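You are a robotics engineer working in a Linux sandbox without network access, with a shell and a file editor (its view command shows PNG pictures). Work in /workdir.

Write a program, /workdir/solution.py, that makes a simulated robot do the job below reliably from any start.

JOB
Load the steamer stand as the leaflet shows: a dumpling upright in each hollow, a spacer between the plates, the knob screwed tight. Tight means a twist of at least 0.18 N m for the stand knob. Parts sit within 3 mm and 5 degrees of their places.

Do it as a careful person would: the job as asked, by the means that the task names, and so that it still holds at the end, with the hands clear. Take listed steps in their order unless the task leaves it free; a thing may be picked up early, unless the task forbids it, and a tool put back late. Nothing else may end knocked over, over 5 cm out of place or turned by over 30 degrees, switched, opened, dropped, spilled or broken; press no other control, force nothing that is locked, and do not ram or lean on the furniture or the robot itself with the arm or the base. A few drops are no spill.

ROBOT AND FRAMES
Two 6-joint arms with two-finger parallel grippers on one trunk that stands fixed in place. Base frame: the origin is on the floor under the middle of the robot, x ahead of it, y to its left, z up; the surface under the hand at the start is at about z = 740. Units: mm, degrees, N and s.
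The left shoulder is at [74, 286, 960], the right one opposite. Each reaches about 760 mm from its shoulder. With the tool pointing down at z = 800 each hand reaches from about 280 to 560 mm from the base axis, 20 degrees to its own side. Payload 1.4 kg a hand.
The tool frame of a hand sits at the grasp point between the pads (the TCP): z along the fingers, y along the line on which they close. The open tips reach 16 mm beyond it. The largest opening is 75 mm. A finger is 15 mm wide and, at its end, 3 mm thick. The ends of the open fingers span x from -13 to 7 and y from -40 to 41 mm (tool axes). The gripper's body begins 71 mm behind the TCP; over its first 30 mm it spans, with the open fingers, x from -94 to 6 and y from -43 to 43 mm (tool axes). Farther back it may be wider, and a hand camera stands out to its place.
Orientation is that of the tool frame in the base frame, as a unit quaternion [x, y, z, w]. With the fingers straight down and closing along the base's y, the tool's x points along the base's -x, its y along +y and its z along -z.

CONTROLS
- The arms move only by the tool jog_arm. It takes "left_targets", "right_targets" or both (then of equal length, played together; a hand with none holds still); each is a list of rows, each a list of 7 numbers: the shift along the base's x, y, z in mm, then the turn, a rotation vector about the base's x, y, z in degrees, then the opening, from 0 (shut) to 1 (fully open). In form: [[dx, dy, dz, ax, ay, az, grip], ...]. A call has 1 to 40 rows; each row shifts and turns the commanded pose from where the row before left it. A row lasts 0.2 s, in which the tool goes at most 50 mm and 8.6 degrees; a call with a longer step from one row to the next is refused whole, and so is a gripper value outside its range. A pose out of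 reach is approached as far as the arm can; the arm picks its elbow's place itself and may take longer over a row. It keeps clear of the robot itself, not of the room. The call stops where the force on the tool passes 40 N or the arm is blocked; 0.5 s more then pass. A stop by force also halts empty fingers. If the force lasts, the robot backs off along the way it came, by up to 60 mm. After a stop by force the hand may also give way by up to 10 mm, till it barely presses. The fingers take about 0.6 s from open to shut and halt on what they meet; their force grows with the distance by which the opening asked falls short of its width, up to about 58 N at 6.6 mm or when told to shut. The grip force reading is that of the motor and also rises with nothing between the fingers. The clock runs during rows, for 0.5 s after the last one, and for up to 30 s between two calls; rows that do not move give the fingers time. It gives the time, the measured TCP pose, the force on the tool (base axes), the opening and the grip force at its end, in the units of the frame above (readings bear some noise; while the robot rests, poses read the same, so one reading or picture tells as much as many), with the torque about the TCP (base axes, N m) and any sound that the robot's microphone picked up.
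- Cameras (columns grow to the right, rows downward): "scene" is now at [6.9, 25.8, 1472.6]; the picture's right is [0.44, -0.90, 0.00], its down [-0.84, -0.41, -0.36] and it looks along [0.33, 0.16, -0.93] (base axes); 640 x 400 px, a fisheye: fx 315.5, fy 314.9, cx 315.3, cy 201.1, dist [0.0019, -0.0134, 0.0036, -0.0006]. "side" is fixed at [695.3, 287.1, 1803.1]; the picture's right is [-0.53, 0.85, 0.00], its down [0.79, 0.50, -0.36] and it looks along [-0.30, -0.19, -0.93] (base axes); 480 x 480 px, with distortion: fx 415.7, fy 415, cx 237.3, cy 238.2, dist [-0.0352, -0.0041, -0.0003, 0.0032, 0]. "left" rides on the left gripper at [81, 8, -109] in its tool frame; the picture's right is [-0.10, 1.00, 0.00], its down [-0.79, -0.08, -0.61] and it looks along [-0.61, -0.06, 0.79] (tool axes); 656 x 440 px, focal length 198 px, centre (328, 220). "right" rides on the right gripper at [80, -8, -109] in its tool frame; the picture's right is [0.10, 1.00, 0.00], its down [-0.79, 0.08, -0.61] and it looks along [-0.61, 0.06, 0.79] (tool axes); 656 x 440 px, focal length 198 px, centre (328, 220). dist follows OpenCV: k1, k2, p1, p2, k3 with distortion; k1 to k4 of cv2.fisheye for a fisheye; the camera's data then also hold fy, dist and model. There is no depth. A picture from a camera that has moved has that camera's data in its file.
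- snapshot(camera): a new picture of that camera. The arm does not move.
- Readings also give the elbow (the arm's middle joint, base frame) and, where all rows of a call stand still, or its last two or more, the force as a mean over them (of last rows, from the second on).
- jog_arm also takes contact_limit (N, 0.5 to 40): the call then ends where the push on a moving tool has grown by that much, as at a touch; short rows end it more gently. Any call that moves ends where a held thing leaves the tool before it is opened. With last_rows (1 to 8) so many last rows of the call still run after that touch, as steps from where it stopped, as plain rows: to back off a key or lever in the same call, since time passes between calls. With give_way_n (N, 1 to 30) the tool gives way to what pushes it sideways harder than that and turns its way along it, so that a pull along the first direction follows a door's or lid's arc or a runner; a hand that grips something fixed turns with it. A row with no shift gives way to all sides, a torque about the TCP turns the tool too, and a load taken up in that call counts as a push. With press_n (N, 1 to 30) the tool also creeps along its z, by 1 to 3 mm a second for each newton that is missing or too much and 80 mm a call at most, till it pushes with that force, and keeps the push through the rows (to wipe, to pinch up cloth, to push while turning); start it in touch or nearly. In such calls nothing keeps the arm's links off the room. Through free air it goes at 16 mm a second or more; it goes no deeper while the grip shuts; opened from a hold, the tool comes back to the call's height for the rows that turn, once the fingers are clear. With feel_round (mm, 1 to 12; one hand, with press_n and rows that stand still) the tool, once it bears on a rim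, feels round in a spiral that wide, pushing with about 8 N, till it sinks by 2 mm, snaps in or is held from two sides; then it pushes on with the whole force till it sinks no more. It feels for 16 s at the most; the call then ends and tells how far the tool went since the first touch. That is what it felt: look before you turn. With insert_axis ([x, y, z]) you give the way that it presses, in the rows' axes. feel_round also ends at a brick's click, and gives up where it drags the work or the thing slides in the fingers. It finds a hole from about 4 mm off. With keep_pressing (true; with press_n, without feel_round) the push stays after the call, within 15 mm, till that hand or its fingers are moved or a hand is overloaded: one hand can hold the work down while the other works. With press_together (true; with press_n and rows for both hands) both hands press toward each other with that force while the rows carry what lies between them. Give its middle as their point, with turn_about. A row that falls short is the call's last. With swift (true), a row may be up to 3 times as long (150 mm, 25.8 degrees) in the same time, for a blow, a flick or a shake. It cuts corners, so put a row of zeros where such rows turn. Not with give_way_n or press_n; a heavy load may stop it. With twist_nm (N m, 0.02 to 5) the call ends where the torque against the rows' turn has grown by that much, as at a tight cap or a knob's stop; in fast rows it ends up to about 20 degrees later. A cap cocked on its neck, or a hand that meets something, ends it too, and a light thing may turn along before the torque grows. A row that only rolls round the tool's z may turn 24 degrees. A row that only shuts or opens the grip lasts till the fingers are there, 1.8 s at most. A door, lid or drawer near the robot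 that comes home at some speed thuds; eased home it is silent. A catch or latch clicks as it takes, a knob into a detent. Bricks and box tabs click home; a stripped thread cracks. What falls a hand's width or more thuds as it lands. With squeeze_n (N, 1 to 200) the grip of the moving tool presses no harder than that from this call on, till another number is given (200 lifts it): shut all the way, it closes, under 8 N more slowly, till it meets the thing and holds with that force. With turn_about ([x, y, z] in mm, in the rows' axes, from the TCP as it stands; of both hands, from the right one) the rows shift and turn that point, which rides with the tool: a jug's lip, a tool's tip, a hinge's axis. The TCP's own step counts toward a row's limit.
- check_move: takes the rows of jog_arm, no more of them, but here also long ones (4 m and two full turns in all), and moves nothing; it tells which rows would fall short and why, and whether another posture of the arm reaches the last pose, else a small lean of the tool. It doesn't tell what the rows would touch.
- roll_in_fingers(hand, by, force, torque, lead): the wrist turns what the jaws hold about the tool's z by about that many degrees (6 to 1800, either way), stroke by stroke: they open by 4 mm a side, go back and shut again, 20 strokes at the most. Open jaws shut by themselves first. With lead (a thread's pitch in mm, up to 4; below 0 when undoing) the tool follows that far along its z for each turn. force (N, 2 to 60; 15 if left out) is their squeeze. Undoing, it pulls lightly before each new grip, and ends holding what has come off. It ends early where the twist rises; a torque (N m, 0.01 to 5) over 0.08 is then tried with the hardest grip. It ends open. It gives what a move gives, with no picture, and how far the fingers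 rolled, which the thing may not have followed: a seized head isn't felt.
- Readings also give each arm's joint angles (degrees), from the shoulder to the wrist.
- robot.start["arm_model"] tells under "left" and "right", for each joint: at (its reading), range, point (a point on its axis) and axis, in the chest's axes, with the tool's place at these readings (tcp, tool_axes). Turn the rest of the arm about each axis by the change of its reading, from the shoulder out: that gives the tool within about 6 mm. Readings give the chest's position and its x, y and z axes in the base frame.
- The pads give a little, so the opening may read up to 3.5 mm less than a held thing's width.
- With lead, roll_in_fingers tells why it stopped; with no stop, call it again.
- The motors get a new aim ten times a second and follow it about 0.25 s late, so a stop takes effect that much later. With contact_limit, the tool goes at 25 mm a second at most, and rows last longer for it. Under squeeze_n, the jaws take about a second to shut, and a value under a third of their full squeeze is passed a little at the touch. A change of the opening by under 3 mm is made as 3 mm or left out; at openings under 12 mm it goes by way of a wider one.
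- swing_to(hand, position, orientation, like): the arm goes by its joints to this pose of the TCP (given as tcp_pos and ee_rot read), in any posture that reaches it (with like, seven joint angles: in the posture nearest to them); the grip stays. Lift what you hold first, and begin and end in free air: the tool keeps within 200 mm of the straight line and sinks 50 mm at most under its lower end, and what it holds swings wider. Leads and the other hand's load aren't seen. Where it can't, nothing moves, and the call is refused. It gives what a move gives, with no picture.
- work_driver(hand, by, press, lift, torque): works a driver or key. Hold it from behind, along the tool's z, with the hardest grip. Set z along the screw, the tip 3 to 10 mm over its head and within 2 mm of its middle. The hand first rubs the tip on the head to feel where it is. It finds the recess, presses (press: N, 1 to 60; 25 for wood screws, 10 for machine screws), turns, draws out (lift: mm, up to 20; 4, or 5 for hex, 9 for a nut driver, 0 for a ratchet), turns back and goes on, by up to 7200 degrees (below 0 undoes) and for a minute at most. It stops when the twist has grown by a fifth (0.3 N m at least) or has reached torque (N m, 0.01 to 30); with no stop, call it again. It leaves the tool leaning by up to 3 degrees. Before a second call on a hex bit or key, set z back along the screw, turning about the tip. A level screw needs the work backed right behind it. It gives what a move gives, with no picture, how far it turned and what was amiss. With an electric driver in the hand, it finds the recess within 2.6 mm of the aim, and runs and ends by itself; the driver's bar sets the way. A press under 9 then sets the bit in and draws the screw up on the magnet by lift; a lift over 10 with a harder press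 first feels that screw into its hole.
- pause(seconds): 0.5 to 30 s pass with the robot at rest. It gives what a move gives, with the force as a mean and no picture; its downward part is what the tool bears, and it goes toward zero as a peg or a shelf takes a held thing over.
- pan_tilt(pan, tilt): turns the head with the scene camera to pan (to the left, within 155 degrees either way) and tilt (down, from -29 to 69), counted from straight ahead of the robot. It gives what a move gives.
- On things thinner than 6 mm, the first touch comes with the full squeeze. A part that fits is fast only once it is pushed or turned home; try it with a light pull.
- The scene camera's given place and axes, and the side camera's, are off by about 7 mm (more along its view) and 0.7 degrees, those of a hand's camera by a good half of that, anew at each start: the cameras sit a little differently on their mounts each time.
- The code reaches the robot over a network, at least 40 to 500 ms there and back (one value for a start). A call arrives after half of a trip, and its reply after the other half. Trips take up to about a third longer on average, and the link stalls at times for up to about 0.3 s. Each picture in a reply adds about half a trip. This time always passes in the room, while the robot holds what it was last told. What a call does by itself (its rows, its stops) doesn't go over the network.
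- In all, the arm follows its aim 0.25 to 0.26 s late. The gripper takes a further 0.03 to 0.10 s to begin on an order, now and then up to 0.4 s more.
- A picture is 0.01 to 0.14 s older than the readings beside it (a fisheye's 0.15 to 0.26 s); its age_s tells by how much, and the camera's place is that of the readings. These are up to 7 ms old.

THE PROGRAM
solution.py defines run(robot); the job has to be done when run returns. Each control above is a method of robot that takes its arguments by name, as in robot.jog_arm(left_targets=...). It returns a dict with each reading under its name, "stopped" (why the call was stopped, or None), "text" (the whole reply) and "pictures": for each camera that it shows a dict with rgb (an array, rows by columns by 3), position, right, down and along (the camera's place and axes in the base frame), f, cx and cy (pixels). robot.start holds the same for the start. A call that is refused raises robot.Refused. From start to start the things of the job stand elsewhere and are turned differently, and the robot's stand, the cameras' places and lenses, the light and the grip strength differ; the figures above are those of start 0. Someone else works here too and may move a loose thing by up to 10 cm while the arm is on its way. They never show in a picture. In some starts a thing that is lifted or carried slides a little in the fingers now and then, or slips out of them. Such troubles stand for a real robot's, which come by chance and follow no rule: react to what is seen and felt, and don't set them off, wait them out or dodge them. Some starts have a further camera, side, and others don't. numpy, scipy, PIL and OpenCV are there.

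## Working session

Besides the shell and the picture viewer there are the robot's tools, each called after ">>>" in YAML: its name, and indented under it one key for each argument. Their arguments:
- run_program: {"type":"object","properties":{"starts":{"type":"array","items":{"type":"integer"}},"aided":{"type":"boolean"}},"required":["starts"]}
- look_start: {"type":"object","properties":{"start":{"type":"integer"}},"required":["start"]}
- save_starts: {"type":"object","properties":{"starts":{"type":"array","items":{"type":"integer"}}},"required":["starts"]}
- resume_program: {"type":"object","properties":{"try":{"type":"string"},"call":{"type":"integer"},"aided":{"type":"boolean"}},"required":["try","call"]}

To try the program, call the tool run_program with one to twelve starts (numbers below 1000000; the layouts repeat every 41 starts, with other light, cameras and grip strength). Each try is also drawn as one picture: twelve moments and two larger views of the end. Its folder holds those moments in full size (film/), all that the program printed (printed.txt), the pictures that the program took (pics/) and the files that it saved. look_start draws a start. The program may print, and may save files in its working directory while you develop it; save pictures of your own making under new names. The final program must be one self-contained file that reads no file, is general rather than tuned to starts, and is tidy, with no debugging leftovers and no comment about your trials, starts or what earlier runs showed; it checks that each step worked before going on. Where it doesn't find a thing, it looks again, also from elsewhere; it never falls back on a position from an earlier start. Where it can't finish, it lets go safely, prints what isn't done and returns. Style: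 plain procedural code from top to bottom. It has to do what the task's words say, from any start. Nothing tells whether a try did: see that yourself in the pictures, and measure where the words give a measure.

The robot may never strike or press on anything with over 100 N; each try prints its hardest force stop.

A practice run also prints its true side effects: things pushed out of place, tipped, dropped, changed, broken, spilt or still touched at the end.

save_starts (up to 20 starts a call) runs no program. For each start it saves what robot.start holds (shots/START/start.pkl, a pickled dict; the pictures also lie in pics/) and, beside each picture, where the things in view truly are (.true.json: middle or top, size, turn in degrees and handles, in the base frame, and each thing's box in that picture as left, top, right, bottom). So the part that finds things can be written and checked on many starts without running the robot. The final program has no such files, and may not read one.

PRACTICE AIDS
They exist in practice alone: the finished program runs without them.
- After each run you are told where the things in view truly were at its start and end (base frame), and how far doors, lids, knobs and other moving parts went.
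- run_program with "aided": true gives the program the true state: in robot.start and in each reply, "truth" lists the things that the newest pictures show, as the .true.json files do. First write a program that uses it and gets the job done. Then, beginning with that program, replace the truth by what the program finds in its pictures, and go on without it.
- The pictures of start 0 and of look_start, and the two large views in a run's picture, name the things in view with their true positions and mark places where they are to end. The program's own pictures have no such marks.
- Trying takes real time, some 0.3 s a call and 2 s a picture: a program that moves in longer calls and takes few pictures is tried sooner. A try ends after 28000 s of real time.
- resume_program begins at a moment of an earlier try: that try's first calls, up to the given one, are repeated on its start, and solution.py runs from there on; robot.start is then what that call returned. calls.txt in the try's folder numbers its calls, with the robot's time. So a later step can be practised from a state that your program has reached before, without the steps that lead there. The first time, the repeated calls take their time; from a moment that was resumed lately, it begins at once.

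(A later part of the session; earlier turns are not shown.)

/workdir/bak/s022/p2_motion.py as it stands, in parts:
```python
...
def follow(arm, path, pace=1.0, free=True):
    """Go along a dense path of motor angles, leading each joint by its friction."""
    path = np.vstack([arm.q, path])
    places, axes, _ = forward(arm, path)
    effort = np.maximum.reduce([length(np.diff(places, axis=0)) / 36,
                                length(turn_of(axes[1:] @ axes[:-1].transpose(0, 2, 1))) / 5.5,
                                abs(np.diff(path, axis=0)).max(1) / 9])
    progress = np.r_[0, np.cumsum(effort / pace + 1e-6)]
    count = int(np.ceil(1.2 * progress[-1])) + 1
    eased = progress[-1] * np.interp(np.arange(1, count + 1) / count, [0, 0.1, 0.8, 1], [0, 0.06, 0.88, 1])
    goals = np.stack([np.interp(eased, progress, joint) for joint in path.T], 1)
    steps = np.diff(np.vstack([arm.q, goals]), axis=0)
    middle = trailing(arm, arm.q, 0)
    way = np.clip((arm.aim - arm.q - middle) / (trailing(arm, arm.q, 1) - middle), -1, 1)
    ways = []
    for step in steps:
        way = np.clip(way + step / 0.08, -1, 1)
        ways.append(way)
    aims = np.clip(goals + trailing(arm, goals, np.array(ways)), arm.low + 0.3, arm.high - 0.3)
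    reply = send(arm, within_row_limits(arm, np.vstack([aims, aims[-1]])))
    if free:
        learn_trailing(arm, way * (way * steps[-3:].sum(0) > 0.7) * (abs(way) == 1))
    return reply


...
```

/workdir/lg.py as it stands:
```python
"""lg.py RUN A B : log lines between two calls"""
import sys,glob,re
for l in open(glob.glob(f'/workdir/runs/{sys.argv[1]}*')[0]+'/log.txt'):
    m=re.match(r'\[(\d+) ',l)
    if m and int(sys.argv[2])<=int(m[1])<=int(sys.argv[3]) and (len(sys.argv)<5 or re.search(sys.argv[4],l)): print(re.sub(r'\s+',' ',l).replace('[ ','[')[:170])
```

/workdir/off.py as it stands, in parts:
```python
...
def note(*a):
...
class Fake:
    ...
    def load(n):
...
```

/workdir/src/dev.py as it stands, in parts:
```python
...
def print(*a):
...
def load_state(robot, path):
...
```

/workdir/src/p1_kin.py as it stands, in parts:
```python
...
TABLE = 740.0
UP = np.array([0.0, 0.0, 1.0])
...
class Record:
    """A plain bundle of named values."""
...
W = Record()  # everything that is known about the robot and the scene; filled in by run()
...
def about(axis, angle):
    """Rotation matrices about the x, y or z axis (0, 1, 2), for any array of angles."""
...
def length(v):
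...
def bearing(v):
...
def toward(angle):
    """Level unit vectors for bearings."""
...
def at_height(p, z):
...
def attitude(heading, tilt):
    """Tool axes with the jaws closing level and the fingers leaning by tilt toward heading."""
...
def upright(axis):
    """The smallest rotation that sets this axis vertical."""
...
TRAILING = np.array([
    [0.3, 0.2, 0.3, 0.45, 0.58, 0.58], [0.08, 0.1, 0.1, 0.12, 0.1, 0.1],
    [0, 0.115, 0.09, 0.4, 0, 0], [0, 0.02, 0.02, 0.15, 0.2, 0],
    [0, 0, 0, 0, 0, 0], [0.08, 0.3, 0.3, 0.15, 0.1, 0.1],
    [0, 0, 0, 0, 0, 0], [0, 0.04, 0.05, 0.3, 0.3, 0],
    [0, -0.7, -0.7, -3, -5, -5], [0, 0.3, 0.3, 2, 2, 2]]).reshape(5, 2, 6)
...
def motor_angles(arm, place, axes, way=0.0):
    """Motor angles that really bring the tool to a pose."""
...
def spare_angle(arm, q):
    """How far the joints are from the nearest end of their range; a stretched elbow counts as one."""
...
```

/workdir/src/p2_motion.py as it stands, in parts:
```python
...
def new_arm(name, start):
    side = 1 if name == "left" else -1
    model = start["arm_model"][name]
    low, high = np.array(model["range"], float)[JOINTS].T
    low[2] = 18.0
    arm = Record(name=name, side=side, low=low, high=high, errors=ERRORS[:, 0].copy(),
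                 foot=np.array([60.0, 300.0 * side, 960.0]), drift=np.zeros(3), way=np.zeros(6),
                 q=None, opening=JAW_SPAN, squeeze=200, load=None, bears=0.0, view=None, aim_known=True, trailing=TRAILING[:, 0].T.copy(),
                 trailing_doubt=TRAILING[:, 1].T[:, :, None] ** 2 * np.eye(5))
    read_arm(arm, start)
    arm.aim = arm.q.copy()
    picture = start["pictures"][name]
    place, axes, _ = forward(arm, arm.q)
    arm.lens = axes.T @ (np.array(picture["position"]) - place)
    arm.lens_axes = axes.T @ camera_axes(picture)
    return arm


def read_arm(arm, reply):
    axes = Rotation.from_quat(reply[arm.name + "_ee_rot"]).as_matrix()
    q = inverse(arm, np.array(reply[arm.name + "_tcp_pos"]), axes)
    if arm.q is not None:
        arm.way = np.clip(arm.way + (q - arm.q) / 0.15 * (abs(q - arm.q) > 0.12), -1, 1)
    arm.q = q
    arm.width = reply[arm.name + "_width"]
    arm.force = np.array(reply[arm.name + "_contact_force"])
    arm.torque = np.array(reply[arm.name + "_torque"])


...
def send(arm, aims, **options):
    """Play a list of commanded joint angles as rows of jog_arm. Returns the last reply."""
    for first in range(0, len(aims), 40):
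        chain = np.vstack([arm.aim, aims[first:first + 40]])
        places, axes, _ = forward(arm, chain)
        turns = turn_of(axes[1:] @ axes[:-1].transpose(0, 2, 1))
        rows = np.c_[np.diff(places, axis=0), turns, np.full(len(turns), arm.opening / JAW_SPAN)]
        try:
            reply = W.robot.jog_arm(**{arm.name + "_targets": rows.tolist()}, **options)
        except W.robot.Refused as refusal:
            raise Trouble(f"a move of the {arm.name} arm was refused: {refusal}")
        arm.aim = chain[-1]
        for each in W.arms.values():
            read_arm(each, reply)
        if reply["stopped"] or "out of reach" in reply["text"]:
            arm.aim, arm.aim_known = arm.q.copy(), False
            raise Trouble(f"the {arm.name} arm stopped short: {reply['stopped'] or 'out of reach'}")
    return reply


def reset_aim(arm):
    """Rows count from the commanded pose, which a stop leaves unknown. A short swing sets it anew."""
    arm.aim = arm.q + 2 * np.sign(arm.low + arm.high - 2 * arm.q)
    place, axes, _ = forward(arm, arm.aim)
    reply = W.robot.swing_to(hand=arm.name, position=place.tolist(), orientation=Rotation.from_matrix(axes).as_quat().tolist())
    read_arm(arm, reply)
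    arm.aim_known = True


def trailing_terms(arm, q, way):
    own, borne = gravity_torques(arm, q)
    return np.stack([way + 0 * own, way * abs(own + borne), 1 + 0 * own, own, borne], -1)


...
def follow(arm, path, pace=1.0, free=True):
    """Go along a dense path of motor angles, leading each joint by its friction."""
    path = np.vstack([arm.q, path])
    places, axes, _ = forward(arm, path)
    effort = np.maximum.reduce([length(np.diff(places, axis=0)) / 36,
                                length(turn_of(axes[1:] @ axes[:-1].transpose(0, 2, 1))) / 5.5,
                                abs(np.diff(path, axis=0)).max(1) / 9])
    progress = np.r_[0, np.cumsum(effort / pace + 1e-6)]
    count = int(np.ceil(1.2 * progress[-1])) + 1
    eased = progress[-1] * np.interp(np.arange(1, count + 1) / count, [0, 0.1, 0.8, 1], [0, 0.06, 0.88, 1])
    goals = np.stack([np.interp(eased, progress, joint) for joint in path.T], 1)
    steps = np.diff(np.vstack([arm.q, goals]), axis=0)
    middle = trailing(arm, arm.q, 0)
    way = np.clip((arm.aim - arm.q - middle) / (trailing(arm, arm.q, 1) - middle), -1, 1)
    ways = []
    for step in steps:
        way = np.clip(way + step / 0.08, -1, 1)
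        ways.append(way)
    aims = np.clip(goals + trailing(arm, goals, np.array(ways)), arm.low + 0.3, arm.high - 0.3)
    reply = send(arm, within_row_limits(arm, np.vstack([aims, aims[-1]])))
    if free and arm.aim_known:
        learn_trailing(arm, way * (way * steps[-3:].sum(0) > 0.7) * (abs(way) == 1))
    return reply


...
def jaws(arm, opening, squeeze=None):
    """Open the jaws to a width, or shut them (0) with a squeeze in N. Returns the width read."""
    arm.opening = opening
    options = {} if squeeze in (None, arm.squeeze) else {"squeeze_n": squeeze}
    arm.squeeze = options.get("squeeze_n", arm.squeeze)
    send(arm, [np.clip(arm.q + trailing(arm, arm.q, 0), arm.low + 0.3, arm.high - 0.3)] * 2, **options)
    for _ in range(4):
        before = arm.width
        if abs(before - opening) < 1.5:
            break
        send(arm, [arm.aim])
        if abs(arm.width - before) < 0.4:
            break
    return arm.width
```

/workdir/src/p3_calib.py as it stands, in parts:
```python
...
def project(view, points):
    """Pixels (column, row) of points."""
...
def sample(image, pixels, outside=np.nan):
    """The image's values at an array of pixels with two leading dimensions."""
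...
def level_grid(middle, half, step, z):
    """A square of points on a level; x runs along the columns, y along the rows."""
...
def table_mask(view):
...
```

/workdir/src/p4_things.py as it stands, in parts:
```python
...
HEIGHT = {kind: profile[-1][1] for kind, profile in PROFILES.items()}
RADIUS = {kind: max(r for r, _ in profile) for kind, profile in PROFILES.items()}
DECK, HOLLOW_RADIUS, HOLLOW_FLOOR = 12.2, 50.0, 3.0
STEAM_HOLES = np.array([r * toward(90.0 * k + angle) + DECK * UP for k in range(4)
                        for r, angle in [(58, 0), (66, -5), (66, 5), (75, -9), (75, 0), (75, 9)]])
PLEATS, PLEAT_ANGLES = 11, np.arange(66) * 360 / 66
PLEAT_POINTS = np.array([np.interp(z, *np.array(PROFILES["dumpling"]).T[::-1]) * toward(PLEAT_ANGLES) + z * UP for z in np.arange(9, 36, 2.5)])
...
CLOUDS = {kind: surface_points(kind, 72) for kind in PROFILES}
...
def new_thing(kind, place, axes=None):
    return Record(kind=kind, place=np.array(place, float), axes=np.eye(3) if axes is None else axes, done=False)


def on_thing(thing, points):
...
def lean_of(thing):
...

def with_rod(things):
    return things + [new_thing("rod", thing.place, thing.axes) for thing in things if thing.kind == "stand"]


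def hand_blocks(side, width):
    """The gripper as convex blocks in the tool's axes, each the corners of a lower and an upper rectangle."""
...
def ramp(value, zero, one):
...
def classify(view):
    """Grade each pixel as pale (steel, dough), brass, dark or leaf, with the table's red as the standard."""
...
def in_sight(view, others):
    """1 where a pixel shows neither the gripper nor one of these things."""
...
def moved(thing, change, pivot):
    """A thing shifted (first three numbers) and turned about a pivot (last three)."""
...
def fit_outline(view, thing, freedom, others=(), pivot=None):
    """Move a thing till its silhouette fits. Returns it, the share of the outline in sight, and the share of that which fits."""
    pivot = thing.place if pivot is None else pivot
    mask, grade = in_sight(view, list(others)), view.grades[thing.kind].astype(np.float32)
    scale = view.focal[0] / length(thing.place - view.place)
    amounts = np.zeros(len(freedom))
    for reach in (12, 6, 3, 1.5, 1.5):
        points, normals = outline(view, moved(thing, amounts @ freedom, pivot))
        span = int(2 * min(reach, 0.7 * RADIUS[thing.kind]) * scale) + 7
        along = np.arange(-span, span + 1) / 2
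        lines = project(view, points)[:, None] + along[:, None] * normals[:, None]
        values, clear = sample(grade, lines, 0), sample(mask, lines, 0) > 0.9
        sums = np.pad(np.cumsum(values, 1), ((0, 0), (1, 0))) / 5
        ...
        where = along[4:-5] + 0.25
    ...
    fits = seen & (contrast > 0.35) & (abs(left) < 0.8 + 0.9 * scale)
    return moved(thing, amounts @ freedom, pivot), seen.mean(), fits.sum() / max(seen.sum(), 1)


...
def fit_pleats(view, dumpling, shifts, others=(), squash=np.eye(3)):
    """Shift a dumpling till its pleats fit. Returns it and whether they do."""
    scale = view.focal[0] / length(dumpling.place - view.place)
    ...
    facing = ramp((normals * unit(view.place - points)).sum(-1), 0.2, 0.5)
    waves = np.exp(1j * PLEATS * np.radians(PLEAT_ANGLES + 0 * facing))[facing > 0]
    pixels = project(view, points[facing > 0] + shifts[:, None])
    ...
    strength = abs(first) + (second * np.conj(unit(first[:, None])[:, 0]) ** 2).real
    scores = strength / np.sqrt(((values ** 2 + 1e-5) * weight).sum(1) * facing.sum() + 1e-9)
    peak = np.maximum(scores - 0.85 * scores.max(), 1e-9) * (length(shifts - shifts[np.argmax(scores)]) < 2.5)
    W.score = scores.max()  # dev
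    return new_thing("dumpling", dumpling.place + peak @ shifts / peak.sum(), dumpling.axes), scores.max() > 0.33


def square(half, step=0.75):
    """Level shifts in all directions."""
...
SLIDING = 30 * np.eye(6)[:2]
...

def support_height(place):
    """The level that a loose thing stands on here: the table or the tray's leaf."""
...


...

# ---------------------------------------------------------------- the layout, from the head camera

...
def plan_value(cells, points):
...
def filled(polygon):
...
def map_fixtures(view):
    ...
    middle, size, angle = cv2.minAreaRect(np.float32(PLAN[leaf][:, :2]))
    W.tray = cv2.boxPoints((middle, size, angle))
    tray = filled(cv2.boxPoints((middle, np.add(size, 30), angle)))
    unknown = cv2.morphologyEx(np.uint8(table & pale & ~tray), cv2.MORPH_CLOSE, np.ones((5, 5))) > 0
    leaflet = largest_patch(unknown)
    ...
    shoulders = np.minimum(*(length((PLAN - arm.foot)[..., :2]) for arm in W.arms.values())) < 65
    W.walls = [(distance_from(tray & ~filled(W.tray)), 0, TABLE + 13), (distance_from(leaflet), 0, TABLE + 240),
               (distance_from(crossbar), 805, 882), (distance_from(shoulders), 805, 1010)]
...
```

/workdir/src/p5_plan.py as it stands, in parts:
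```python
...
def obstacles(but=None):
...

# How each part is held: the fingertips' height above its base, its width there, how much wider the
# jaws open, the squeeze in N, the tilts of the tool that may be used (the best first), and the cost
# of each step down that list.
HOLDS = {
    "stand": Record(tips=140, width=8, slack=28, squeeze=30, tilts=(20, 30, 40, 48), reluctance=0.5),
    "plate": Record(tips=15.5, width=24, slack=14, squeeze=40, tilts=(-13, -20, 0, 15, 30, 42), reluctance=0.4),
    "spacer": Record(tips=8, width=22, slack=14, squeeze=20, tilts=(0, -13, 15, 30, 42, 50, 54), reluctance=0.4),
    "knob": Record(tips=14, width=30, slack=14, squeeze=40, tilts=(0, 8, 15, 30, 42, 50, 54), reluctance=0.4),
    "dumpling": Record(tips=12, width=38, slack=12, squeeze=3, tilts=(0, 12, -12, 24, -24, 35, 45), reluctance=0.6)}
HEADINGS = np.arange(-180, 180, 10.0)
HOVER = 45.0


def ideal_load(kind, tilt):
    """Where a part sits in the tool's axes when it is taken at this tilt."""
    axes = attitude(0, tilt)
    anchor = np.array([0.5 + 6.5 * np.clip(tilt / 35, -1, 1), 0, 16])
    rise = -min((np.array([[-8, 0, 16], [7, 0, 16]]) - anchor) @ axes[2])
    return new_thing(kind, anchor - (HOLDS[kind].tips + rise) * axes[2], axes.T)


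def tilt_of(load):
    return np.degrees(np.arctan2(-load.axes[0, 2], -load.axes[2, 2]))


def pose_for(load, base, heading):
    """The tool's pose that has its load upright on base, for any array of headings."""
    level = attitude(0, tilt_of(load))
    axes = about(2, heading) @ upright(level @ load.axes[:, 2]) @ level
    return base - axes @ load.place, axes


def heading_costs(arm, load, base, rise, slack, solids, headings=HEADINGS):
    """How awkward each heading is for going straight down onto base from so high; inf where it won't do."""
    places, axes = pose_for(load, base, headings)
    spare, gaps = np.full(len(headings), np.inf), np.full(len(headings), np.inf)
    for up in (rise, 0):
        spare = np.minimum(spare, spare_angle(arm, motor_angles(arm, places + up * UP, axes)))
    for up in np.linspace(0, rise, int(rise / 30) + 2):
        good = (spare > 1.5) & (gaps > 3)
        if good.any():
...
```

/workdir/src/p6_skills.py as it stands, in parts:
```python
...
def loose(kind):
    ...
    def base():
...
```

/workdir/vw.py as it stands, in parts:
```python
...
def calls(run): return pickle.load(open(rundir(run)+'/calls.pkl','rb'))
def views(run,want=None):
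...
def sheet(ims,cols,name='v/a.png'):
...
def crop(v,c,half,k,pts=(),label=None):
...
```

View /workdir/runs/023_start1/film.png

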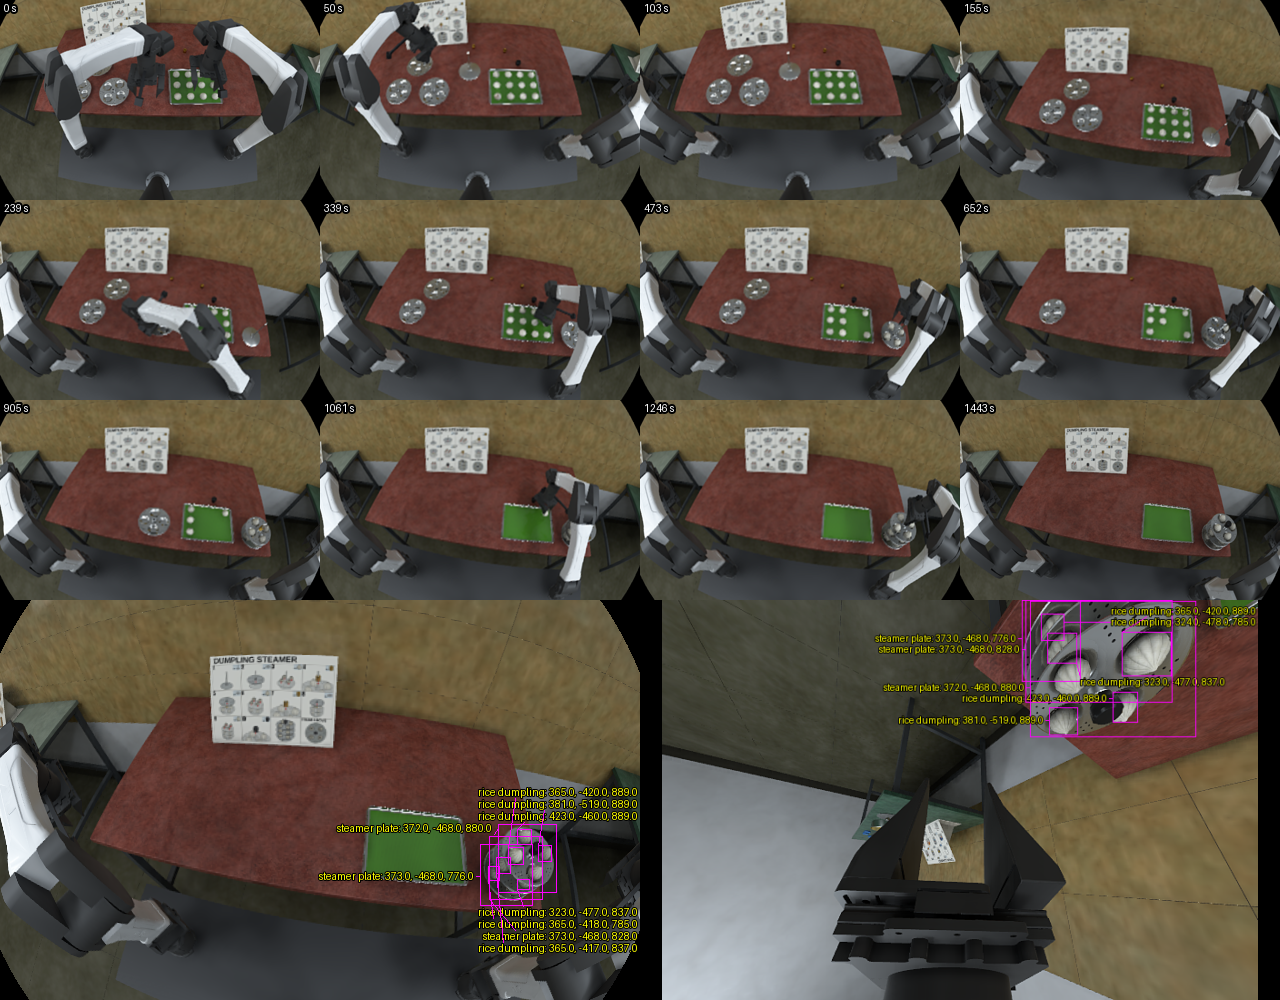

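```bash
cd /workdir && cat runs/023_start4/printed.txt | tail -5 | cut -c1-300; python3 - <<'E'
import json,glob,numpy as np
for n in range(25):
    T={}
    for f in glob.glob(f'/workdir/shots/{n}/pics/*.true.json'):
        j=json.load(open(f))
        for t in (j if isinstance(j,list) else j['things']): T[t['name'],tuple(t['centre'])]=t
    T=list(T.values())
    g=lambda s:[tuple(int(x) for x in t['centre'][:2]) for t in T if s in t['name']]
    D=np.array(g('dumpling'))
    if n==0: print(set(t['name'] for t in T))
    print(n,'S',g('steamer stand'),'P',g('plate'),'D',len(D),D.min(0),D.max(0),'sp',g('spacer'))
E
python3 lg.py 023_start1 0 9999 'PRINT|SHIFT'; python3 lg.py 023_start24 0 9999 'SHIFT|FETCH'
```

```text
  File "solution.py", line 1269, in spot
    raise Trouble(f"the {thing.kind} is not where it was")
<run_path>.Trouble: the dumpling is not where it was

real 178 cpu 58
{'brass spacer', 'rice dumpling', 'steamer stand', 'steamer plate'}
0 S [(475, 20)] P [(346, 215), (382, 470), (518, 315)] D 10 [ 315 -356] [ 455 -144] sp [(636, -52), (605, -131)]
1 S [(531, 56)] P [(395, 244), (396, 465), (578, 367)] D 10 [ 365 -300] [503 -92] sp [(714, 39), (685, -156)]
2 S [(545, 21)] P [(424, 198), (410, 416), (568, 315)] D 10 [ 330 -382] [ 470 -177] sp [(683, -62), (711, -106)]
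3 S [(573, 194)] P [(396, 395), (412, 651), (580, 448)] D 10 [ 366 -192] [513  15] sp [(663, 62), (587, 32)]
4 S [(373, 244)] P [(246, 415), (246, 615), (418, 515)] D 10 [ 199 -146] [355  64] sp [(539, 184), (475, 103)]
5 S [(493, 194)] P [(348, 396), (355, 610), (518, 515)] D 10 [ 305 -158] [446  48] sp [(629, 80), (556, 50)]
6 S [(483, 22)] P [(364, 232), (346, 465), (518, 365)] D 10 [ 296 -343] [ 447 -134] sp [(611, -66), (588, -145)]
7 S [(486, 96)] P [(383, 283), (393, 538), (518, 415)] D 10 [ 294 -282] [441 -74] sp [(608, 63), (618, -61)]
8 S [(468, 92)] P [(271, 275), (331, 512), (463, 346)] D 10 [ 274 -274] [411 -67] sp [(584, -35), (615, -98)]
9 S [(515, 225)] P [(396, 415), (439, 647), (568, 515)] D 10 [ 365 -130] [505  75] sp [(620, 78), (688, 41)]
10 S [(456, 175)] P [(296, 365), (365, 614), (468, 465)] D 10 [ 227 -188] [366  17] sp [(465, 1), (612, -39)]
11 S [(538, 66)] P [(335, 180), (421, 477), (518, 315)] D 10 [ 298 -352] [ 437 -147] sp [(518, -176), (582, -135)]
12 S [(487, 166)] P [(346, 365), (399, 606), (558, 405)] D 10 [ 305 -234] [457 -25] sp [(634, 38), (563, -22)]
13 S [(578, 107)] P [(384, 249), (401, 468), (568, 365)] D 10 [ 329 -297] [468 -88] sp [(610, -41), (595, -144)]
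14 S [(606, 183)] P [(446, 365), (446, 565), (620, 462)] D 10 [ 393 -244] [550 -33] sp [(575, 42), (697, 22)]
15 S [(522, 154)] P [(414, 344), (429, 603), (598, 493)] D 10 [ 335 -197] [475  16] sp [(667, 9), (561, 11)]
16 S [(528, 138)] P [(396, 315), (438, 572), (587, 385)] D 10 [ 342 -249] [479 -44] sp [(659, -41), (572, -119)]
17 S [(475, 164)] P [(291, 359), (304, 577), (497, 412)] D 10 [ 243 -220] [400 -10] sp [(507, 36), (614, -37)]
18 S [(497, 171)] P [(399, 363), (418, 591), (568, 465)] D 10 [ 351 -193] [488  11] sp [(616, 102), (646, 48)]
19 S [(502, 147)] P [(396, 315), (396, 515), (609, 412)] D 10 [ 344 -195] [481  10] sp [(619, 28), (565, -110)]
20 S [(420, 32)] P [(337, 239), (407, 525), (518, 365)] D 10 [ 301 -335] [ 445 -128] sp [(525, 0), (581, -48)]
21 S [(431, 165)] P [(341, 364), (358, 597), (563, 505)] D 10 [ 292 -187] [442  22] sp [(673, 114), (524, 41)]
22 S [(434, 151)] P [(360, 350), (350, 610), (518, 465)] D 10 [ 309 -201] [447   7] sp [(633, 116), (539, 7)]
23 S [(422, 125)] P [(338, 298), (402, 578), (518, 415)] D 10 [ 299 -246] [456 -36] sp [(642, -8), (550, -61)]
24 S [(591, 83)] P [(446, 265), (477, 488), (651, 380)] D 10 [ 395 -294] [552 -84] sp [(729, 14), (700, -127)]
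[43 118s] SHIFT stand [527.28 56.77 740. ] -> [382. -464. 740.] right tilt 40 40.0 -30.0 cost 28.0 
[61 155s] SHIFT plate [391.15 242.3 740. ] -> [382. 64. 740.] left tilt -0 -10.0 -40.0 cost 22.3 
[65 165s] SHIFT plate [393.14 242.88 740. ] -> [382. 64. 740.] left tilt -0 -10.0 -40.0 cost 22.3 
[94 220s] PRINT Trying again: no way for the right arm to [267. -652. 964.]. 
[95 239s] PRINT Trying again: no way for the right arm to [267. -652. 964.]. 
[228 522s] SHIFT plate [573.77 365.63 740. ] -> [462. 208. 740.] left tilt 15 10.0 -10.0 cost 20.4 
[232 534s] SHIFT plate [575.59 366.51 740. ] -> [462. 208. 740.] left tilt 15 10.0 -10.0 cost 20.4 
[352 758s] SHIFT spacer [716.36 40.71 740. ] -> [478. 16. 740.] left tilt 50 -20.0 -30.0 cost 23.5 
[357 776s] PRINT Trying again: the left arm cannot reach [706. 42. 764.]. 
[358 778s] SHIFT spacer [713.05 39.85 740. ] -> [478. 16. 740.] left tilt 54 -20.0 -30.0 cost 28.7 
[403 860s] SHIFT plate [391.71 462.15 740. ] -> [398. 96. 740.] left tilt -0 30.0 -30.0 cost 20.1 
[407 871s] SHIFT plate [393.94 463.93 740. ] -> [398. 96. 740.] left tilt -0 30.0 -30.0 cost 20.1 
[678 1443s] PRINT DONE 
[43 111s] SHIFT stand [587.9 80.53 740. ] -> [430. 80. 740.] left tilt 30 -20.0 -30.0 cost 30.6 
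[61 144s] FETCH plate [442.72 260.74 740. ] left tilt -20 pick 21 cost 11.5 
[86 193s] FETCH dumpling [416.85 -87.7 744. ] left tilt 12 pick -50 cost 11.9 
[105 232s] FETCH dumpling [410.02 -155.62 744. ] right tilt -0 pick 20 cost 10.2 
[124 273s] FETCH dumpling [484.67 -94.87 744. ] right tilt 45 pick 40 cost 11.8 
[142 305s] FETCH dumpling [486.41 -98.37 744. ] right tilt 45 pick 70 cost 12.2 
[160 336s] FETCH dumpling [486.99 -99.15 744. ] right tilt 45 pick 70 cost 12.2 
[169 357s] FETCH dumpling [486.91 -99.87 744. ] right tilt 45 pick 70 cost 12.1 
[178 378s] FETCH dumpling [487.07 -98.98 744. ] right tilt 45 pick 70 cost 12.2 
[187 399s] FETCH dumpling [486.87 -98.9 744. ] right tilt 45 pick 70 cost 12.2 
[196 420s] FETCH dumpling [486.96 -98.94 744. ] right tilt 45 pick 70 cost 12.2 
[205 440s] FETCH dumpling [487.08 -99.57 744. ] right tilt 45 pick 70 cost 12.1 
```

```bash
cd /workdir && cp -r src bak/s023 && python3 - <<'E'
from vw import *
V=[v for v in views('023_start4') if v.call in (107,130,132,135)]
c=np.array([445,38,754.])
sheet([crop(v,project(v,c),40 if v.camera!='scene' else 20,4 if v.camera!='scene' else 8) for v in V],4)
for k,kw,r in calls('023_start4')[130:131]:
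    for t in r['truth']:
        if t.get('tilt',0)>5: print(t)
for run in ('023_start4','023_start1'):
  C=calls(run)
  print([(n,r['left_width'],r['left_finger_force']) for n,(k,kw,r) in enumerate(C) if r!='refused' and 92<=n<=103 and run[-1]=='4'])
E
```

```text
{'name': 'rice dumpling', 'centre': [445.0, 38.0, 754.0], 'size': [38.0, 36.0, 40.0], 'yaw': -158.0, 'tilt': 128, 'foot_top_z': [727.0, 780.0]}Traceback (most recent call last):
  File "<stdin>", line 10, in <module>
KeyError: 'left_width'
```

View /workdir/v/a.png

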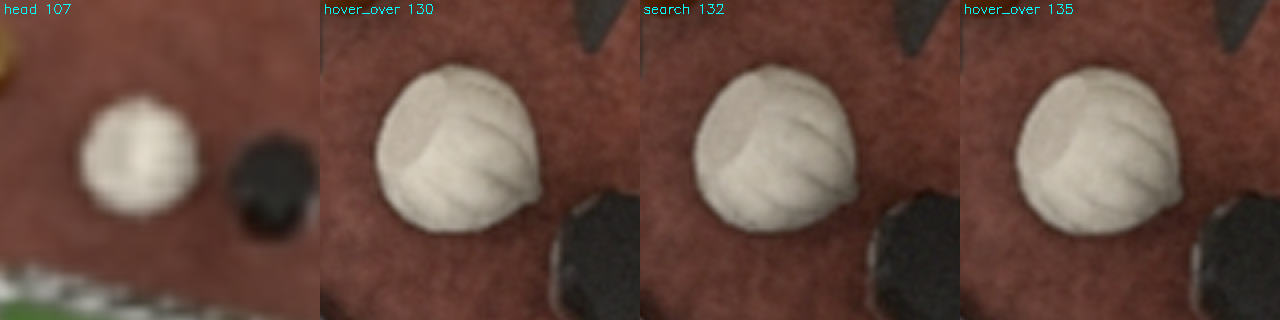

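```bash
cd /workdir && python3 lg.py 023_start24 124 172 | cut -c1-150; python3 lg.py 023_start1 352 372 | cut -c1-150; cat rp.py
```

```text
[124 273s] stack [-0.06 -0. 0.06] 0.0 18 doubt 0.25 T [1.2 3.9 -0.1] tilt 0 
[124 273s] NESTED [-1.5 0.93 0. ] 0.49 T [-0.3 5.2 0. ] tilt 0 
[124 273s] == stack 4 
[124 273s] FETCH dumpling [484.67 -94.87 744. ] right tilt 45 pick 40 cost 11.8 
[127 284s] spot dumpling [482.88 -96.39 744. ] [-1.79 -1.52 0. ] 1.00 0.67 0.44 doubt 1.07 T [2.1 5.4 0. ] tilt 0 
[129 288s] down [-0.85 0.53 -1.25] [-1.4 -0.7 1.5] 
[134 291s] grip [0.64 0.7 0.58] 30.8 
[134 291s] pleats 0.43 
[134 291s] in hand dumpling True [0.56 -0.67 -1.27] [0. 0. 0.] 30.8 T [1.7 4.9 -0. ] tilt 0 
[135 294s] PRINT [135] stopped in row 8 (right hand): the held thing left the tool; the commanded pose is now the measured one 
[135 294s] PRINT Trying again: the right arm stopped short: stopped in row 8 (right hand): the held thing left the tool; the commanded pose is now the
[135 294s] == stack 4 
[142 305s] found dumpling [486.41 -98.37 744. ] scene T [-0.4 3.4 0. ] tilt 0 
[142 305s] FETCH dumpling [486.41 -98.37 744. ] right tilt 45 pick 70 cost 12.2 
[145 314s] spot dumpling [484.62 -101.98 744. ] [-1.79 -3.61 0. ] 0.89 0.72 0.46 doubt 1.07 T [1.4 7. 0. ] tilt 0 
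[147 318s] down [0.24 -0.44 -0.74] [-1.3 1. 0.5] 
[153 324s] grip [3.8 -1.11 -0.52] 23.9 
[153 324s] PRINT Trying again: the dumpling has left the fingers. 
[153 324s] == stack 4 
[160 336s] found dumpling [486.99 -99.15 744. ] scene T [-1. 4.1 0. ] tilt 0 
[160 336s] FETCH dumpling [486.99 -99.15 744. ] right tilt 45 pick 70 cost 12.2 
[163 346s] spot dumpling [483.62 -104.34 744. ] [-3.37 -5.19 0. ] 0.88 0.45 0.22 doubt 1.21 T [2.4 9.3 0. ] tilt 0 
[163 346s] PRINT Trying again: the dumpling is not where it was. 
[163 346s] == stack 4 
[169 357s] found dumpling [486.91 -99.87 744. ] scene T [-0.9 4.9 0. ] tilt 0 
[169 357s] FETCH dumpling [486.91 -99.87 744. ] right tilt 45 pick 70 cost 12.1 
[172 367s] spot dumpling [486.16 -95.34 744. ] [-0.75 4.52 0. ] 1.00 0.41 0.24 doubt 0.82 T [-0.2 0.3 0. ] tilt 0 
[172 367s] PRINT Trying again: the dumpling is not where it was. 
[172 367s] == stack 4 
[352 758s] stack [0.03 -0.01 -0.99] -0.0 21 doubt 0.75 T [-0.9 -1.1 1. ] tilt 0 
[352 758s] NESTED [-0.75 0.75 0. ] 0.54 T [-1.4 -1.6 0. ] tilt 0 
[352 758s] == stack 12 
[352 758s] SHIFT spacer [716.36 40.71 740. ] -> [478. 16. 740.] left tilt 50 -20.0 -30.0 cost 23.5 
[356 773s] spot spacer [713.05 39.85 740. ] [-3.31 -0.86 0. ] 1.00 1.00 0.54 doubt 0.24 T [0.9 -0.8 0. ] tilt 0 
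[357 776s] PRINT Trying again: the left arm cannot reach [706. 42. 764.]. 
[357 776s] == stack 12 
[358 778s] SHIFT spacer [713.05 39.85 740. ] -> [478. 16. 740.] left tilt 54 -20.0 -30.0 cost 28.7 
[361 782s] spot spacer [712.99 39.76 740. ] [-0.06 -0.08 0. ] 1.00 1.00 0.54 doubt 0.26 T [1. -0.8 0. ] tilt 0 
[363 788s] down [2.7 -1.75 5.49] [-4.1 1.8 2. ] 
[365 792s] down [-0.07 0.51 0.04] [-2.9 1.3 0. ] 
[369 795s] grip [0.57 -0.06 0.59] 20.5 
[369 795s] outline 0.51 1.00 
[369 795s] in hand spacer True [0. 0. 0.17] [0. 0. 0.] 20.5 T [1. -0.8 -0. ] tilt 0 
[371 797s] outline 0.50 1.00 
[371 797s] in hand spacer True [0. 0. 0.49] [0. 0. 0.] 20.5 T [0.4 -0.3 0.1] tilt 0 
"""replay(run, upto): run that try's own solution.py on its recorded replies; returns its globals"""
import pickle,glob,cv2,numpy as np,io,contextlib,os
class Stop(BaseException): pass
class Replay:
    class Refused(Exception): pass
    def __init__(s,d,upto):
        s.C=pickle.load(open(d+'/calls.pkl','rb')); s.start=s.C[0][2]; s.k=0; s.upto=upto
        s.F=[f for f in sorted(glob.glob(d+'/pics/*.png'),key=lambda f:int(f.split('/')[-1].split('_')[0]))]
        s.F=s.F[len(s.F)-sum(len(r.get('pictures') or {}) for k,_,r in s.C[1:] if r!='refused'):]
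    def __getattr__(s,name):
        def call(**kw):
            s.k+=1
            if s.k>s.upto or s.k>=len(s.C): raise Stop()
            n,k,r=s.C[s.k]
            if n!=name: print('replay diverges at',s.k,n,name); raise Stop()
            if r=='refused': raise s.Refused(k.get('why',''))
            r=dict(r)
            if r.get('pictures'): r['pictures']={c:{**p,'rgb':cv2.imread(s.F[p['shot']])[...,::-1].copy()} for c,p in r['pictures'].items()}
            return r
        return call
def replay(run,upto=10**9,quiet=True,src=None,patch=None):
    d=glob.glob(f'/workdir/runs/{run}*')[0]; G={}
    exec(compile(open(src or d+'/solution.py').read(),src or d+'/solution.py','exec'),G)
    if patch: patch(G)
    try:
        with contextlib.redirect_stdout(io.StringIO()) if quiet else contextlib.nullcontext(): G['run'](Replay(d,upto))
    except Stop as e:
        tb=e.__traceback__; G['frames']={}
        while tb: G['frames'][tb.tb_frame.f_code.co_name]=tb.tb_frame.f_locals; tb=tb.tb_next
    return G
```

```bash
cd /workdir && cat > t2.py <<'E'
from off import *
load_state(Fake(None),'runs/023_start24/state_01_61.pkl')
print([t.place for t in loose('spacer')], W.lean)
for a in W.arms.values():
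  print(a.name,a.low,a.high,a.errors[0],a.errors[5])
  s=max(loose('spacer'),key=lambda t:t.place[0]); b=bearing(s.place-a.foot); print(' dist',length((s.place-a.foot)[:2]))
  for tips,t in [(8,50),(8,54),(12,56),(17,58),(19,60),(19,65),(19,75)]:
    HOLDS['spacer'].tips=tips; L=ideal_load('spacer',t)
    D=np.arange(660,780.); base=a.foot*[1,1,0]+D[:,None]*toward(b)+740*UP
    best=(0,0)
    for h in range(-40,41,10):
        P,A=pose_for(L,base,b+h); sp=spare_angle(a,motor_angles(a,P,np.tile(A,(len(D),1,1))))
        if (sp>0.5).any(): best=max(best,(D[sp>.5].max(),h))
    P,A=pose_for(L,base[0],b); low=(P+hand_blocks(a.side,30)[-1].reshape(-1,3)@A.T)[:,2].min()-740
    print('  ',tips,t,best,'camera over table %.1f'%low)
E
python3 t2.py
```

```text
[array([729.29,  11.19, 740.  ]), array([ 701.15, -130.28,  740.  ])] [ 0.26 -0.84 -2.98]
left [-148.  -88.   18.  -88.    2. -118.] [173. 118. 175.  88. 178. 118.] [ 0.09  0.87 -1.06  7.51  2.09  1.29] [ 23.2   -9.74 -10.09   0.14  -0.03   0.  ]
 dist 728.9449792900136
   8 50 (np.float64(725.0), 0) camera over table 16.5
   8 54 (np.float64(738.0), 0) camera over table 5.6
   12 56 (np.float64(745.0), 0) camera over table 4.2
   17 58 (np.float64(751.0), 0) camera over table 3.8
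   19 60 (np.float64(757.0), 0) camera over table 0.5
   19 65 (np.float64(771.0), 0) camera over table -12.9
   19 75 (np.float64(779.0), 10) camera over table -38.7
right [-148.  -88.   18.  -88.    2. -118.] [173. 118. 175.  88. 178. 118.] [ 0.3  -0.02  0.32 -3.15  0.91 -1.73] [-13.28  -2.76   4.79  -0.13   0.02   0.  ]
 dist 738.0962966006474
   8 50 (np.float64(686.0), 0) camera over table 16.5
   8 54 (np.float64(699.0), 0) camera over table 5.6
   12 56 (np.float64(706.0), 0) camera over table 4.2
   17 58 (np.float64(712.0), 0) camera over table 3.8
   19 60 (np.float64(718.0), 0) camera over table 0.5
   19 65 (np.float64(731.0), 0) camera over table -12.9
   19 75 (np.float64(749.0), 0) camera over table -38.7
```

```bash
cd /workdir && grep -rh "out of reach" runs/00[1-5]*/printed.txt 2>/dev/null | cut -c1-260 | sort | uniq | head -5; python3 - <<'E'
from vw import *
ims=[]
for run,cs in (('023_start1',(184,333)),('023_start4',(127,)),('023_start24',(124,))):
  for v in views(run,lambda t:t=='nest'):
    if v.call in cs:
        classify(v); table=table_mask(v)>0; st=np.median(v.rgb[table],0); n=cv2.GaussianBlur(v.rgb,(0,0),.5)*np.float32([110,62,53])/st
        print(run,st)
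        c=project(v,v.tool[0]-70*UP)
        ims.append(crop(v,c,110,1.45 and 1)); 
        w=Record(**vars(v)); w.rgb=np.dstack([n[...,1]*.8]*3); ims.append(crop(w,c,110,1,label='green'))
        w.rgb=np.dstack([255*ramp(n[...,2]/n[...,0],1.15,.8)]*3); ims.append(crop(w,c,110,1,label='b/r'))
sheet(ims,6)
E
```

```text
023_start1 [109.  64.  53.]
023_start1 [104.  61.  50.]
023_start4 [86. 46. 36.]
023_start24 [135.  80.  73.]
```

View /workdir/v/a.png

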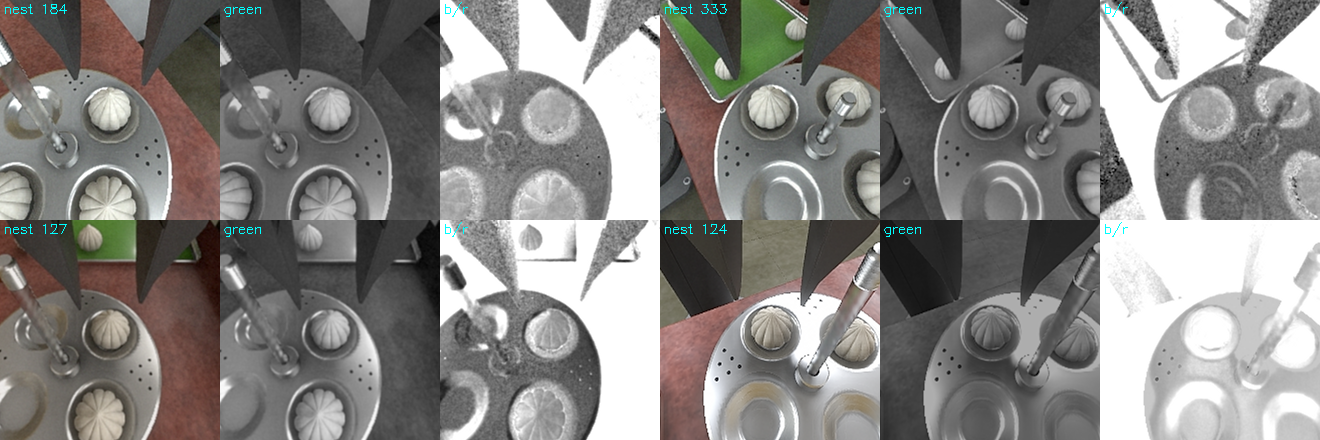

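```bash
cd /workdir && python3 - <<'E'
import re
def sub(f,a,b,n=1):
    s=open(f).read(); assert s.count(a)>=1,(f,a); open(f,'w').write(s.replace(a,b) if n==0 else s.replace(a,b,n))
f='src/p2_motion.py'
sub(f,"view=None, aim_known=True, trailing=TRAILING[:, 0].T.copy(),\n                 trailing_doubt","view=None,\n                 trailing=TRAILING[:, 0].T.copy(), trailing_doubt")
sub(f,"""    arm.width = reply[arm.name + "_width"]
""","""    arm.width, arm.pinch = reply[arm.name + "_width"], reply[arm.name + "_finger_force"]
""")
sub(f,"arm.aim, arm.aim_known = arm.q.copy(), False","arm.aim = arm.q.copy()")
s=open(f).read(); a=s.index("def reset_aim"); b=s.index("def trailing_terms"); open(f,'w').write(s[:a]+s[b:])
sub(f,"if free and arm.aim_known:","if free:")
sub(f,'"""Open the jaws to a width, or shut them (0) with a squeeze in N. Returns the width read."""','"""Bring the jaws to a width, pressing no harder than a squeeze in N."""')
sub(f,"""            break
    return arm.width
""","""            break
""")

f='src/p4_things.py'
sub(f,"""DECK, HOLLOW_RADIUS, HOLLOW_FLOOR = 12.2, 50.0, 3.0
""","""WAIST = {"stand": 2.6, "plate": 12.2, "spacer": 12.0, "knob": 21.0, "dumpling": 11.5}  # where each is widest
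FALLEN = {"spacer": [90], "knob": [84, 180], "dumpling": [128]}  # the leans at which the small parts can lie
DECK = 12.2
HOLLOWS = 50 * toward(45 + 90.0 * np.arange(4)) + 3 * UP
""")
sub(f,"""    return Record(kind=kind, place=np.array(place, float), axes=np.eye(3) if axes is None else axes, done=False)
""","""    \"\"\"A part; it is done once it is in its place, and sure once it is known which way up it is.\"\"\"
    return Record(kind=kind, place=np.array(place, float), axes=np.eye(3) if axes is None else axes,
                  done=False, sure=False, tilt=None)
""")
sub(f,"""def with_rod(things):""","""def waist_of(thing):
    return on_thing(thing, WAIST[thing.kind] * UP)


def support_height(kind, places):
    \"\"\"The level that a part rests on at these places: the table, the tray's leaf or, if it is small, a plate.\"\"\"
    level = TABLE + 4.0 * (plan_value(W.room_on_leaf, places) > 0)
    for plate in W.things:
        if plate.kind == "plate" and kind in FALLEN:
            off = length((places[..., None, :] - on_thing(plate, HOLLOWS))[..., :2]).min(-1)
            over = length((places - plate.place)[..., :2]) < RADIUS["plate"]
            level = np.maximum(level, over * (plate.place[2] + np.interp(off, [7, 22], [HOLLOWS[0, 2], DECK])))
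    return level


def resting(kind, place, axes=np.eye(3)):
    \"\"\"A part with these axes that touches down with its waist over a place.\"\"\"
    height = support_height(kind, place) - (CLOUDS[kind] @ axes[2]).min() * (axes[2, 2] < 1)
    return new_thing(kind, at_height(place - WAIST[kind] * axes[:, 2], height), axes)


def with_rod(things):""")
sub(f,"""    return moved(thing, amounts @ freedom, pivot), seen.mean(), fits.sum() / max(seen.sum(), 1)
""","""    found = moved(thing, amounts @ freedom, pivot)
    found.misfit = (np.where(fits, abs(left) / (0.8 + 0.9 * scale), 1) @ seen + 1) / (seen.sum() + 1)
    return found, seen.mean(), fits.sum() / max(seen.sum(), 1)
""")
sub(f,'"""Shift a dumpling till its pleats fit. Returns it and whether they do."""','"""Shift a dumpling till its pleats fit. Returns it and their score, which passes PLEATED where they do."""')
sub(f,"""    W.score = scores.max()  # dev
""","")
sub(f,"dumpling.axes), scores.max() > 0.33","dumpling.axes), scores.max()")
sub(f,"PLEATS, PLEAT_ANGLES = 11, np.arange(66) * 360 / 66","PLEATS, PLEATED, PLEAT_ANGLES = 11, 0.33, np.arange(66) * 360 / 66")
sub(f,"    waves = np.exp(","    facing[0, 0] += 1e-6\n    waves = np.exp(")
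sub(f,"* facing.sum() + 1e-9)","* max(facing.sum(), 150) + 1e-9)")
s=open(f).read(); a=s.index("def support_height(place):"); b=s.index("# ---------------------------------------------------------------- the layout")
s=s[:a]+'''def resting_axes(kind, step):
    """The ways in which a small part can rest: upright, or fallen toward bearings a step apart."""
    return [np.eye(3)] + [about(2, way) @ about(1, lean) for lean in FALLEN[kind]
                          for way in range(0, 180 if kind == "spacer" else 360, step if lean < 180 else 360)]


def identify(view, kind, place, others):
    """The resting pose in which a small part best fits the picture near a place; None if none does."""
    options = []
    for axes in resting_axes(kind, 12):
        guess = resting(kind, place, axes)
        found, seen, fits = fit_outline(view, guess, SLIDING, others)
        good = seen > 0.4 and fits > 0.6 and length(found.place - guess.place) < 15
        if kind == "dumpling":
            found, score = fit_pleats(view, found if good else guess, square(4.5), others)
            options.append((score - PLEATED, found))
        elif good:
            options.append((0.5 - found.misfit + 0.03 * (axes[2, 2] == 1), found))
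    merit, found = max(options, key=lambda option: option[0], default=(0, None))
    note("identify", kind, sorted([(round(m, 2), round(lean_of(t)), round(bearing(t.axes[:, 2]))) for m, t in options])[::-1][:4], options and round(options[0][0], 2))
    return found if merit > 0 else None


def scan_for_dumpling(view, plate, others):
    """A dumpling anywhere on a plate, where only its pleats set it off from the steel; or None."""
    places = plate.place + square(76, 2.0)[length(square(76, 2.0)) < 76]
    shifts = places - places[0]
    shifts[:, 2] = support_height("dumpling", places) - support_height("dumpling", places[0])
    found, score = max((fit_pleats(view, resting("dumpling", places[0], axes), shifts, others)
                        for axes in resting_axes("dumpling", 24)), key=lambda option: option[1])
    note("scan %.2f" % score, found.place, lean_of(found))
    return identify(view, "dumpling", waist_of(found), others) if score > 0.8 * PLEATED else None


def find_shapes(view, kind, middle, half, others=(), level=TABLE):
    """Things of a kind's colour and size within a square of a level, the best fitting first."""
    radius = RADIUS[kind]
    grid = level_grid(middle, half + 2 * radius, radius / 7, level + min(0.5 * HEIGHT[kind], 0.8 * radius))
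    pixels = project(view, grid)
    flat, clear = sample(view.grades[kind].astype(np.float32), pixels, 0), sample(in_sight(view, list(others)), pixels, 0)
    away = length(level_grid((0, 0), 12, 1, 0)) / 7
    disc, ring = (cv2.filter2D(flat * clear, -1, np.float32(k)) / (cv2.filter2D(clear, -1, np.float32(k)) + 0.1 * k.sum())
                  for k in (away < 0.8, (away > 1.25) & (away < 1.7)))
    score = disc - ring
    peaks = (score == cv2.dilate(score, np.ones((11, 11)))) & (score > 0.3)
    found = []
    for value, spot in sorted(zip(score[peaks], grid[peaks]), key=lambda pair: -pair[0])[:40]:
        guess = resting(kind, spot) if level == TABLE else new_thing(kind, at_height(spot, level))
        thing, seen, fits = fit_outline(view, guess, SLIDING, others)
        thing, seen, fits = fit_outline(view, thing, SLIDING, others) if fits > 0.3 else (thing, seen, fits)
        if seen > 0.4 and fits > 0.5 and all(length(thing.place - other.place) > radius for _, other in found):
            found.append((fits * (1 + seen) + value / 4, thing))
    return [thing for _, thing in sorted(found, key=lambda pair: -pair[0])]


'''+s[b:]
s=s.replace("""    W.tray = cv2.boxPoints((middle, size, angle))
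    tray = filled(cv2.boxPoints((middle, np.add(size, 30), angle)))
""","""    leaf, tray = (filled(cv2.boxPoints((middle, np.add(size, rim), angle))) for rim in (0, 30))
""").replace("filled(W.tray)","leaf")
open(f,'w').write(s)

f='src/p5_plan.py'
s=open(f).read(); a=s.index("# How each part is held"); b=s.index("def heading_costs")
s=s[:a]+'''# How each part is held: the fingertips' height above its base, its width there, how much wider the
# jaws open, the width that they shut to and their squeeze in N, the tilts of the tool that may be
# used (the best first), and the cost of each step down that list.
HOLDS = {
    "stand": Record(tips=140, width=8, slack=28, shut=0, squeeze=30, tilts=(20, 30, 40, 48), reluctance=0.5),
    "plate": Record(tips=15.5, width=24, slack=14, shut=0, squeeze=40, tilts=(-13, -20, 0, 15, 30, 42), reluctance=0.4),
    "spacer": Record(tips=8, width=22, slack=14, shut=0, squeeze=20, tilts=(0, -13, 15, 30, 42, 50, 54, 57, 59), reluctance=0.4),
    "knob": Record(tips=14, width=30, slack=14, shut=0, squeeze=40, tilts=(0, 8, 15, 30, 42, 50, 55, 59), reluctance=0.4),
    "dumpling": Record(tips=7, width=38, slack=12, shut=30, squeeze=4, tilts=(0, 12, -12, 24, 35, 45), reluctance=0.9)}
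FINGERTIPS = np.array([[-8.0, 0, 16], [7, 0, 16]])
HEADINGS = np.arange(-180, 180, 10.0)
HOVER = 45.0


def ideal_load(kind, tilt):
    """Where an upright part sits in the tool's axes when it is taken at this tilt, with the camera off the table."""
    axes = attitude(0, tilt)
    anchor = np.array([0.5 + 6.5 * np.clip(tilt / 35, -1, 1), 0, 16])
    height = max(HOLDS[kind].tips - min((FINGERTIPS - anchor) @ axes[2]), 4.6 - ([100, 0, -108] - anchor) @ axes[2])
    return new_thing(kind, anchor - height * axes[2], axes.T)


def fallen_load(thing, heading, tilt):
    """Where a fallen part sits in the tool's axes when it is taken by its waist."""
    axes = attitude(heading, tilt).T @ thing.axes
    load = new_thing(thing.kind, [0, 0, 11] - WAIST[thing.kind] * axes[:, 2], axes)
    load.tilt = tilt
    return load


def tilt_of(load):
    return np.degrees(np.arctan2(-load.axes[0, 2], -load.axes[2, 2]))


def pose_for(load, base, heading):
    """The tool's pose that has its load on base, for any array of headings; upright, unless the load has a set tilt."""
    level = attitude(0, tilt_of(load) if load.tilt is None else load.tilt)
    axes = about(2, heading) @ (upright(level @ load.axes[:, 2]) @ level if load.tilt is None else level)
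    return base - axes @ load.place, axes


def off_the_deck(place, axes):
    """The pose, raised where the fingertips would touch a plate."""
    lowest = (place + FINGERTIPS @ axes.T)[:, 2].min()
    decks = [thing.place[2] + DECK for thing in obstacles() if thing.kind == "plate" and length((thing.place - place)[:2]) < 95]
    return place + max([deck + 2.5 - lowest for deck in decks] + [0]) * UP, axes


'''+s[b:]
open(f,'w').write(s)
E
```

```text
(no output)
```

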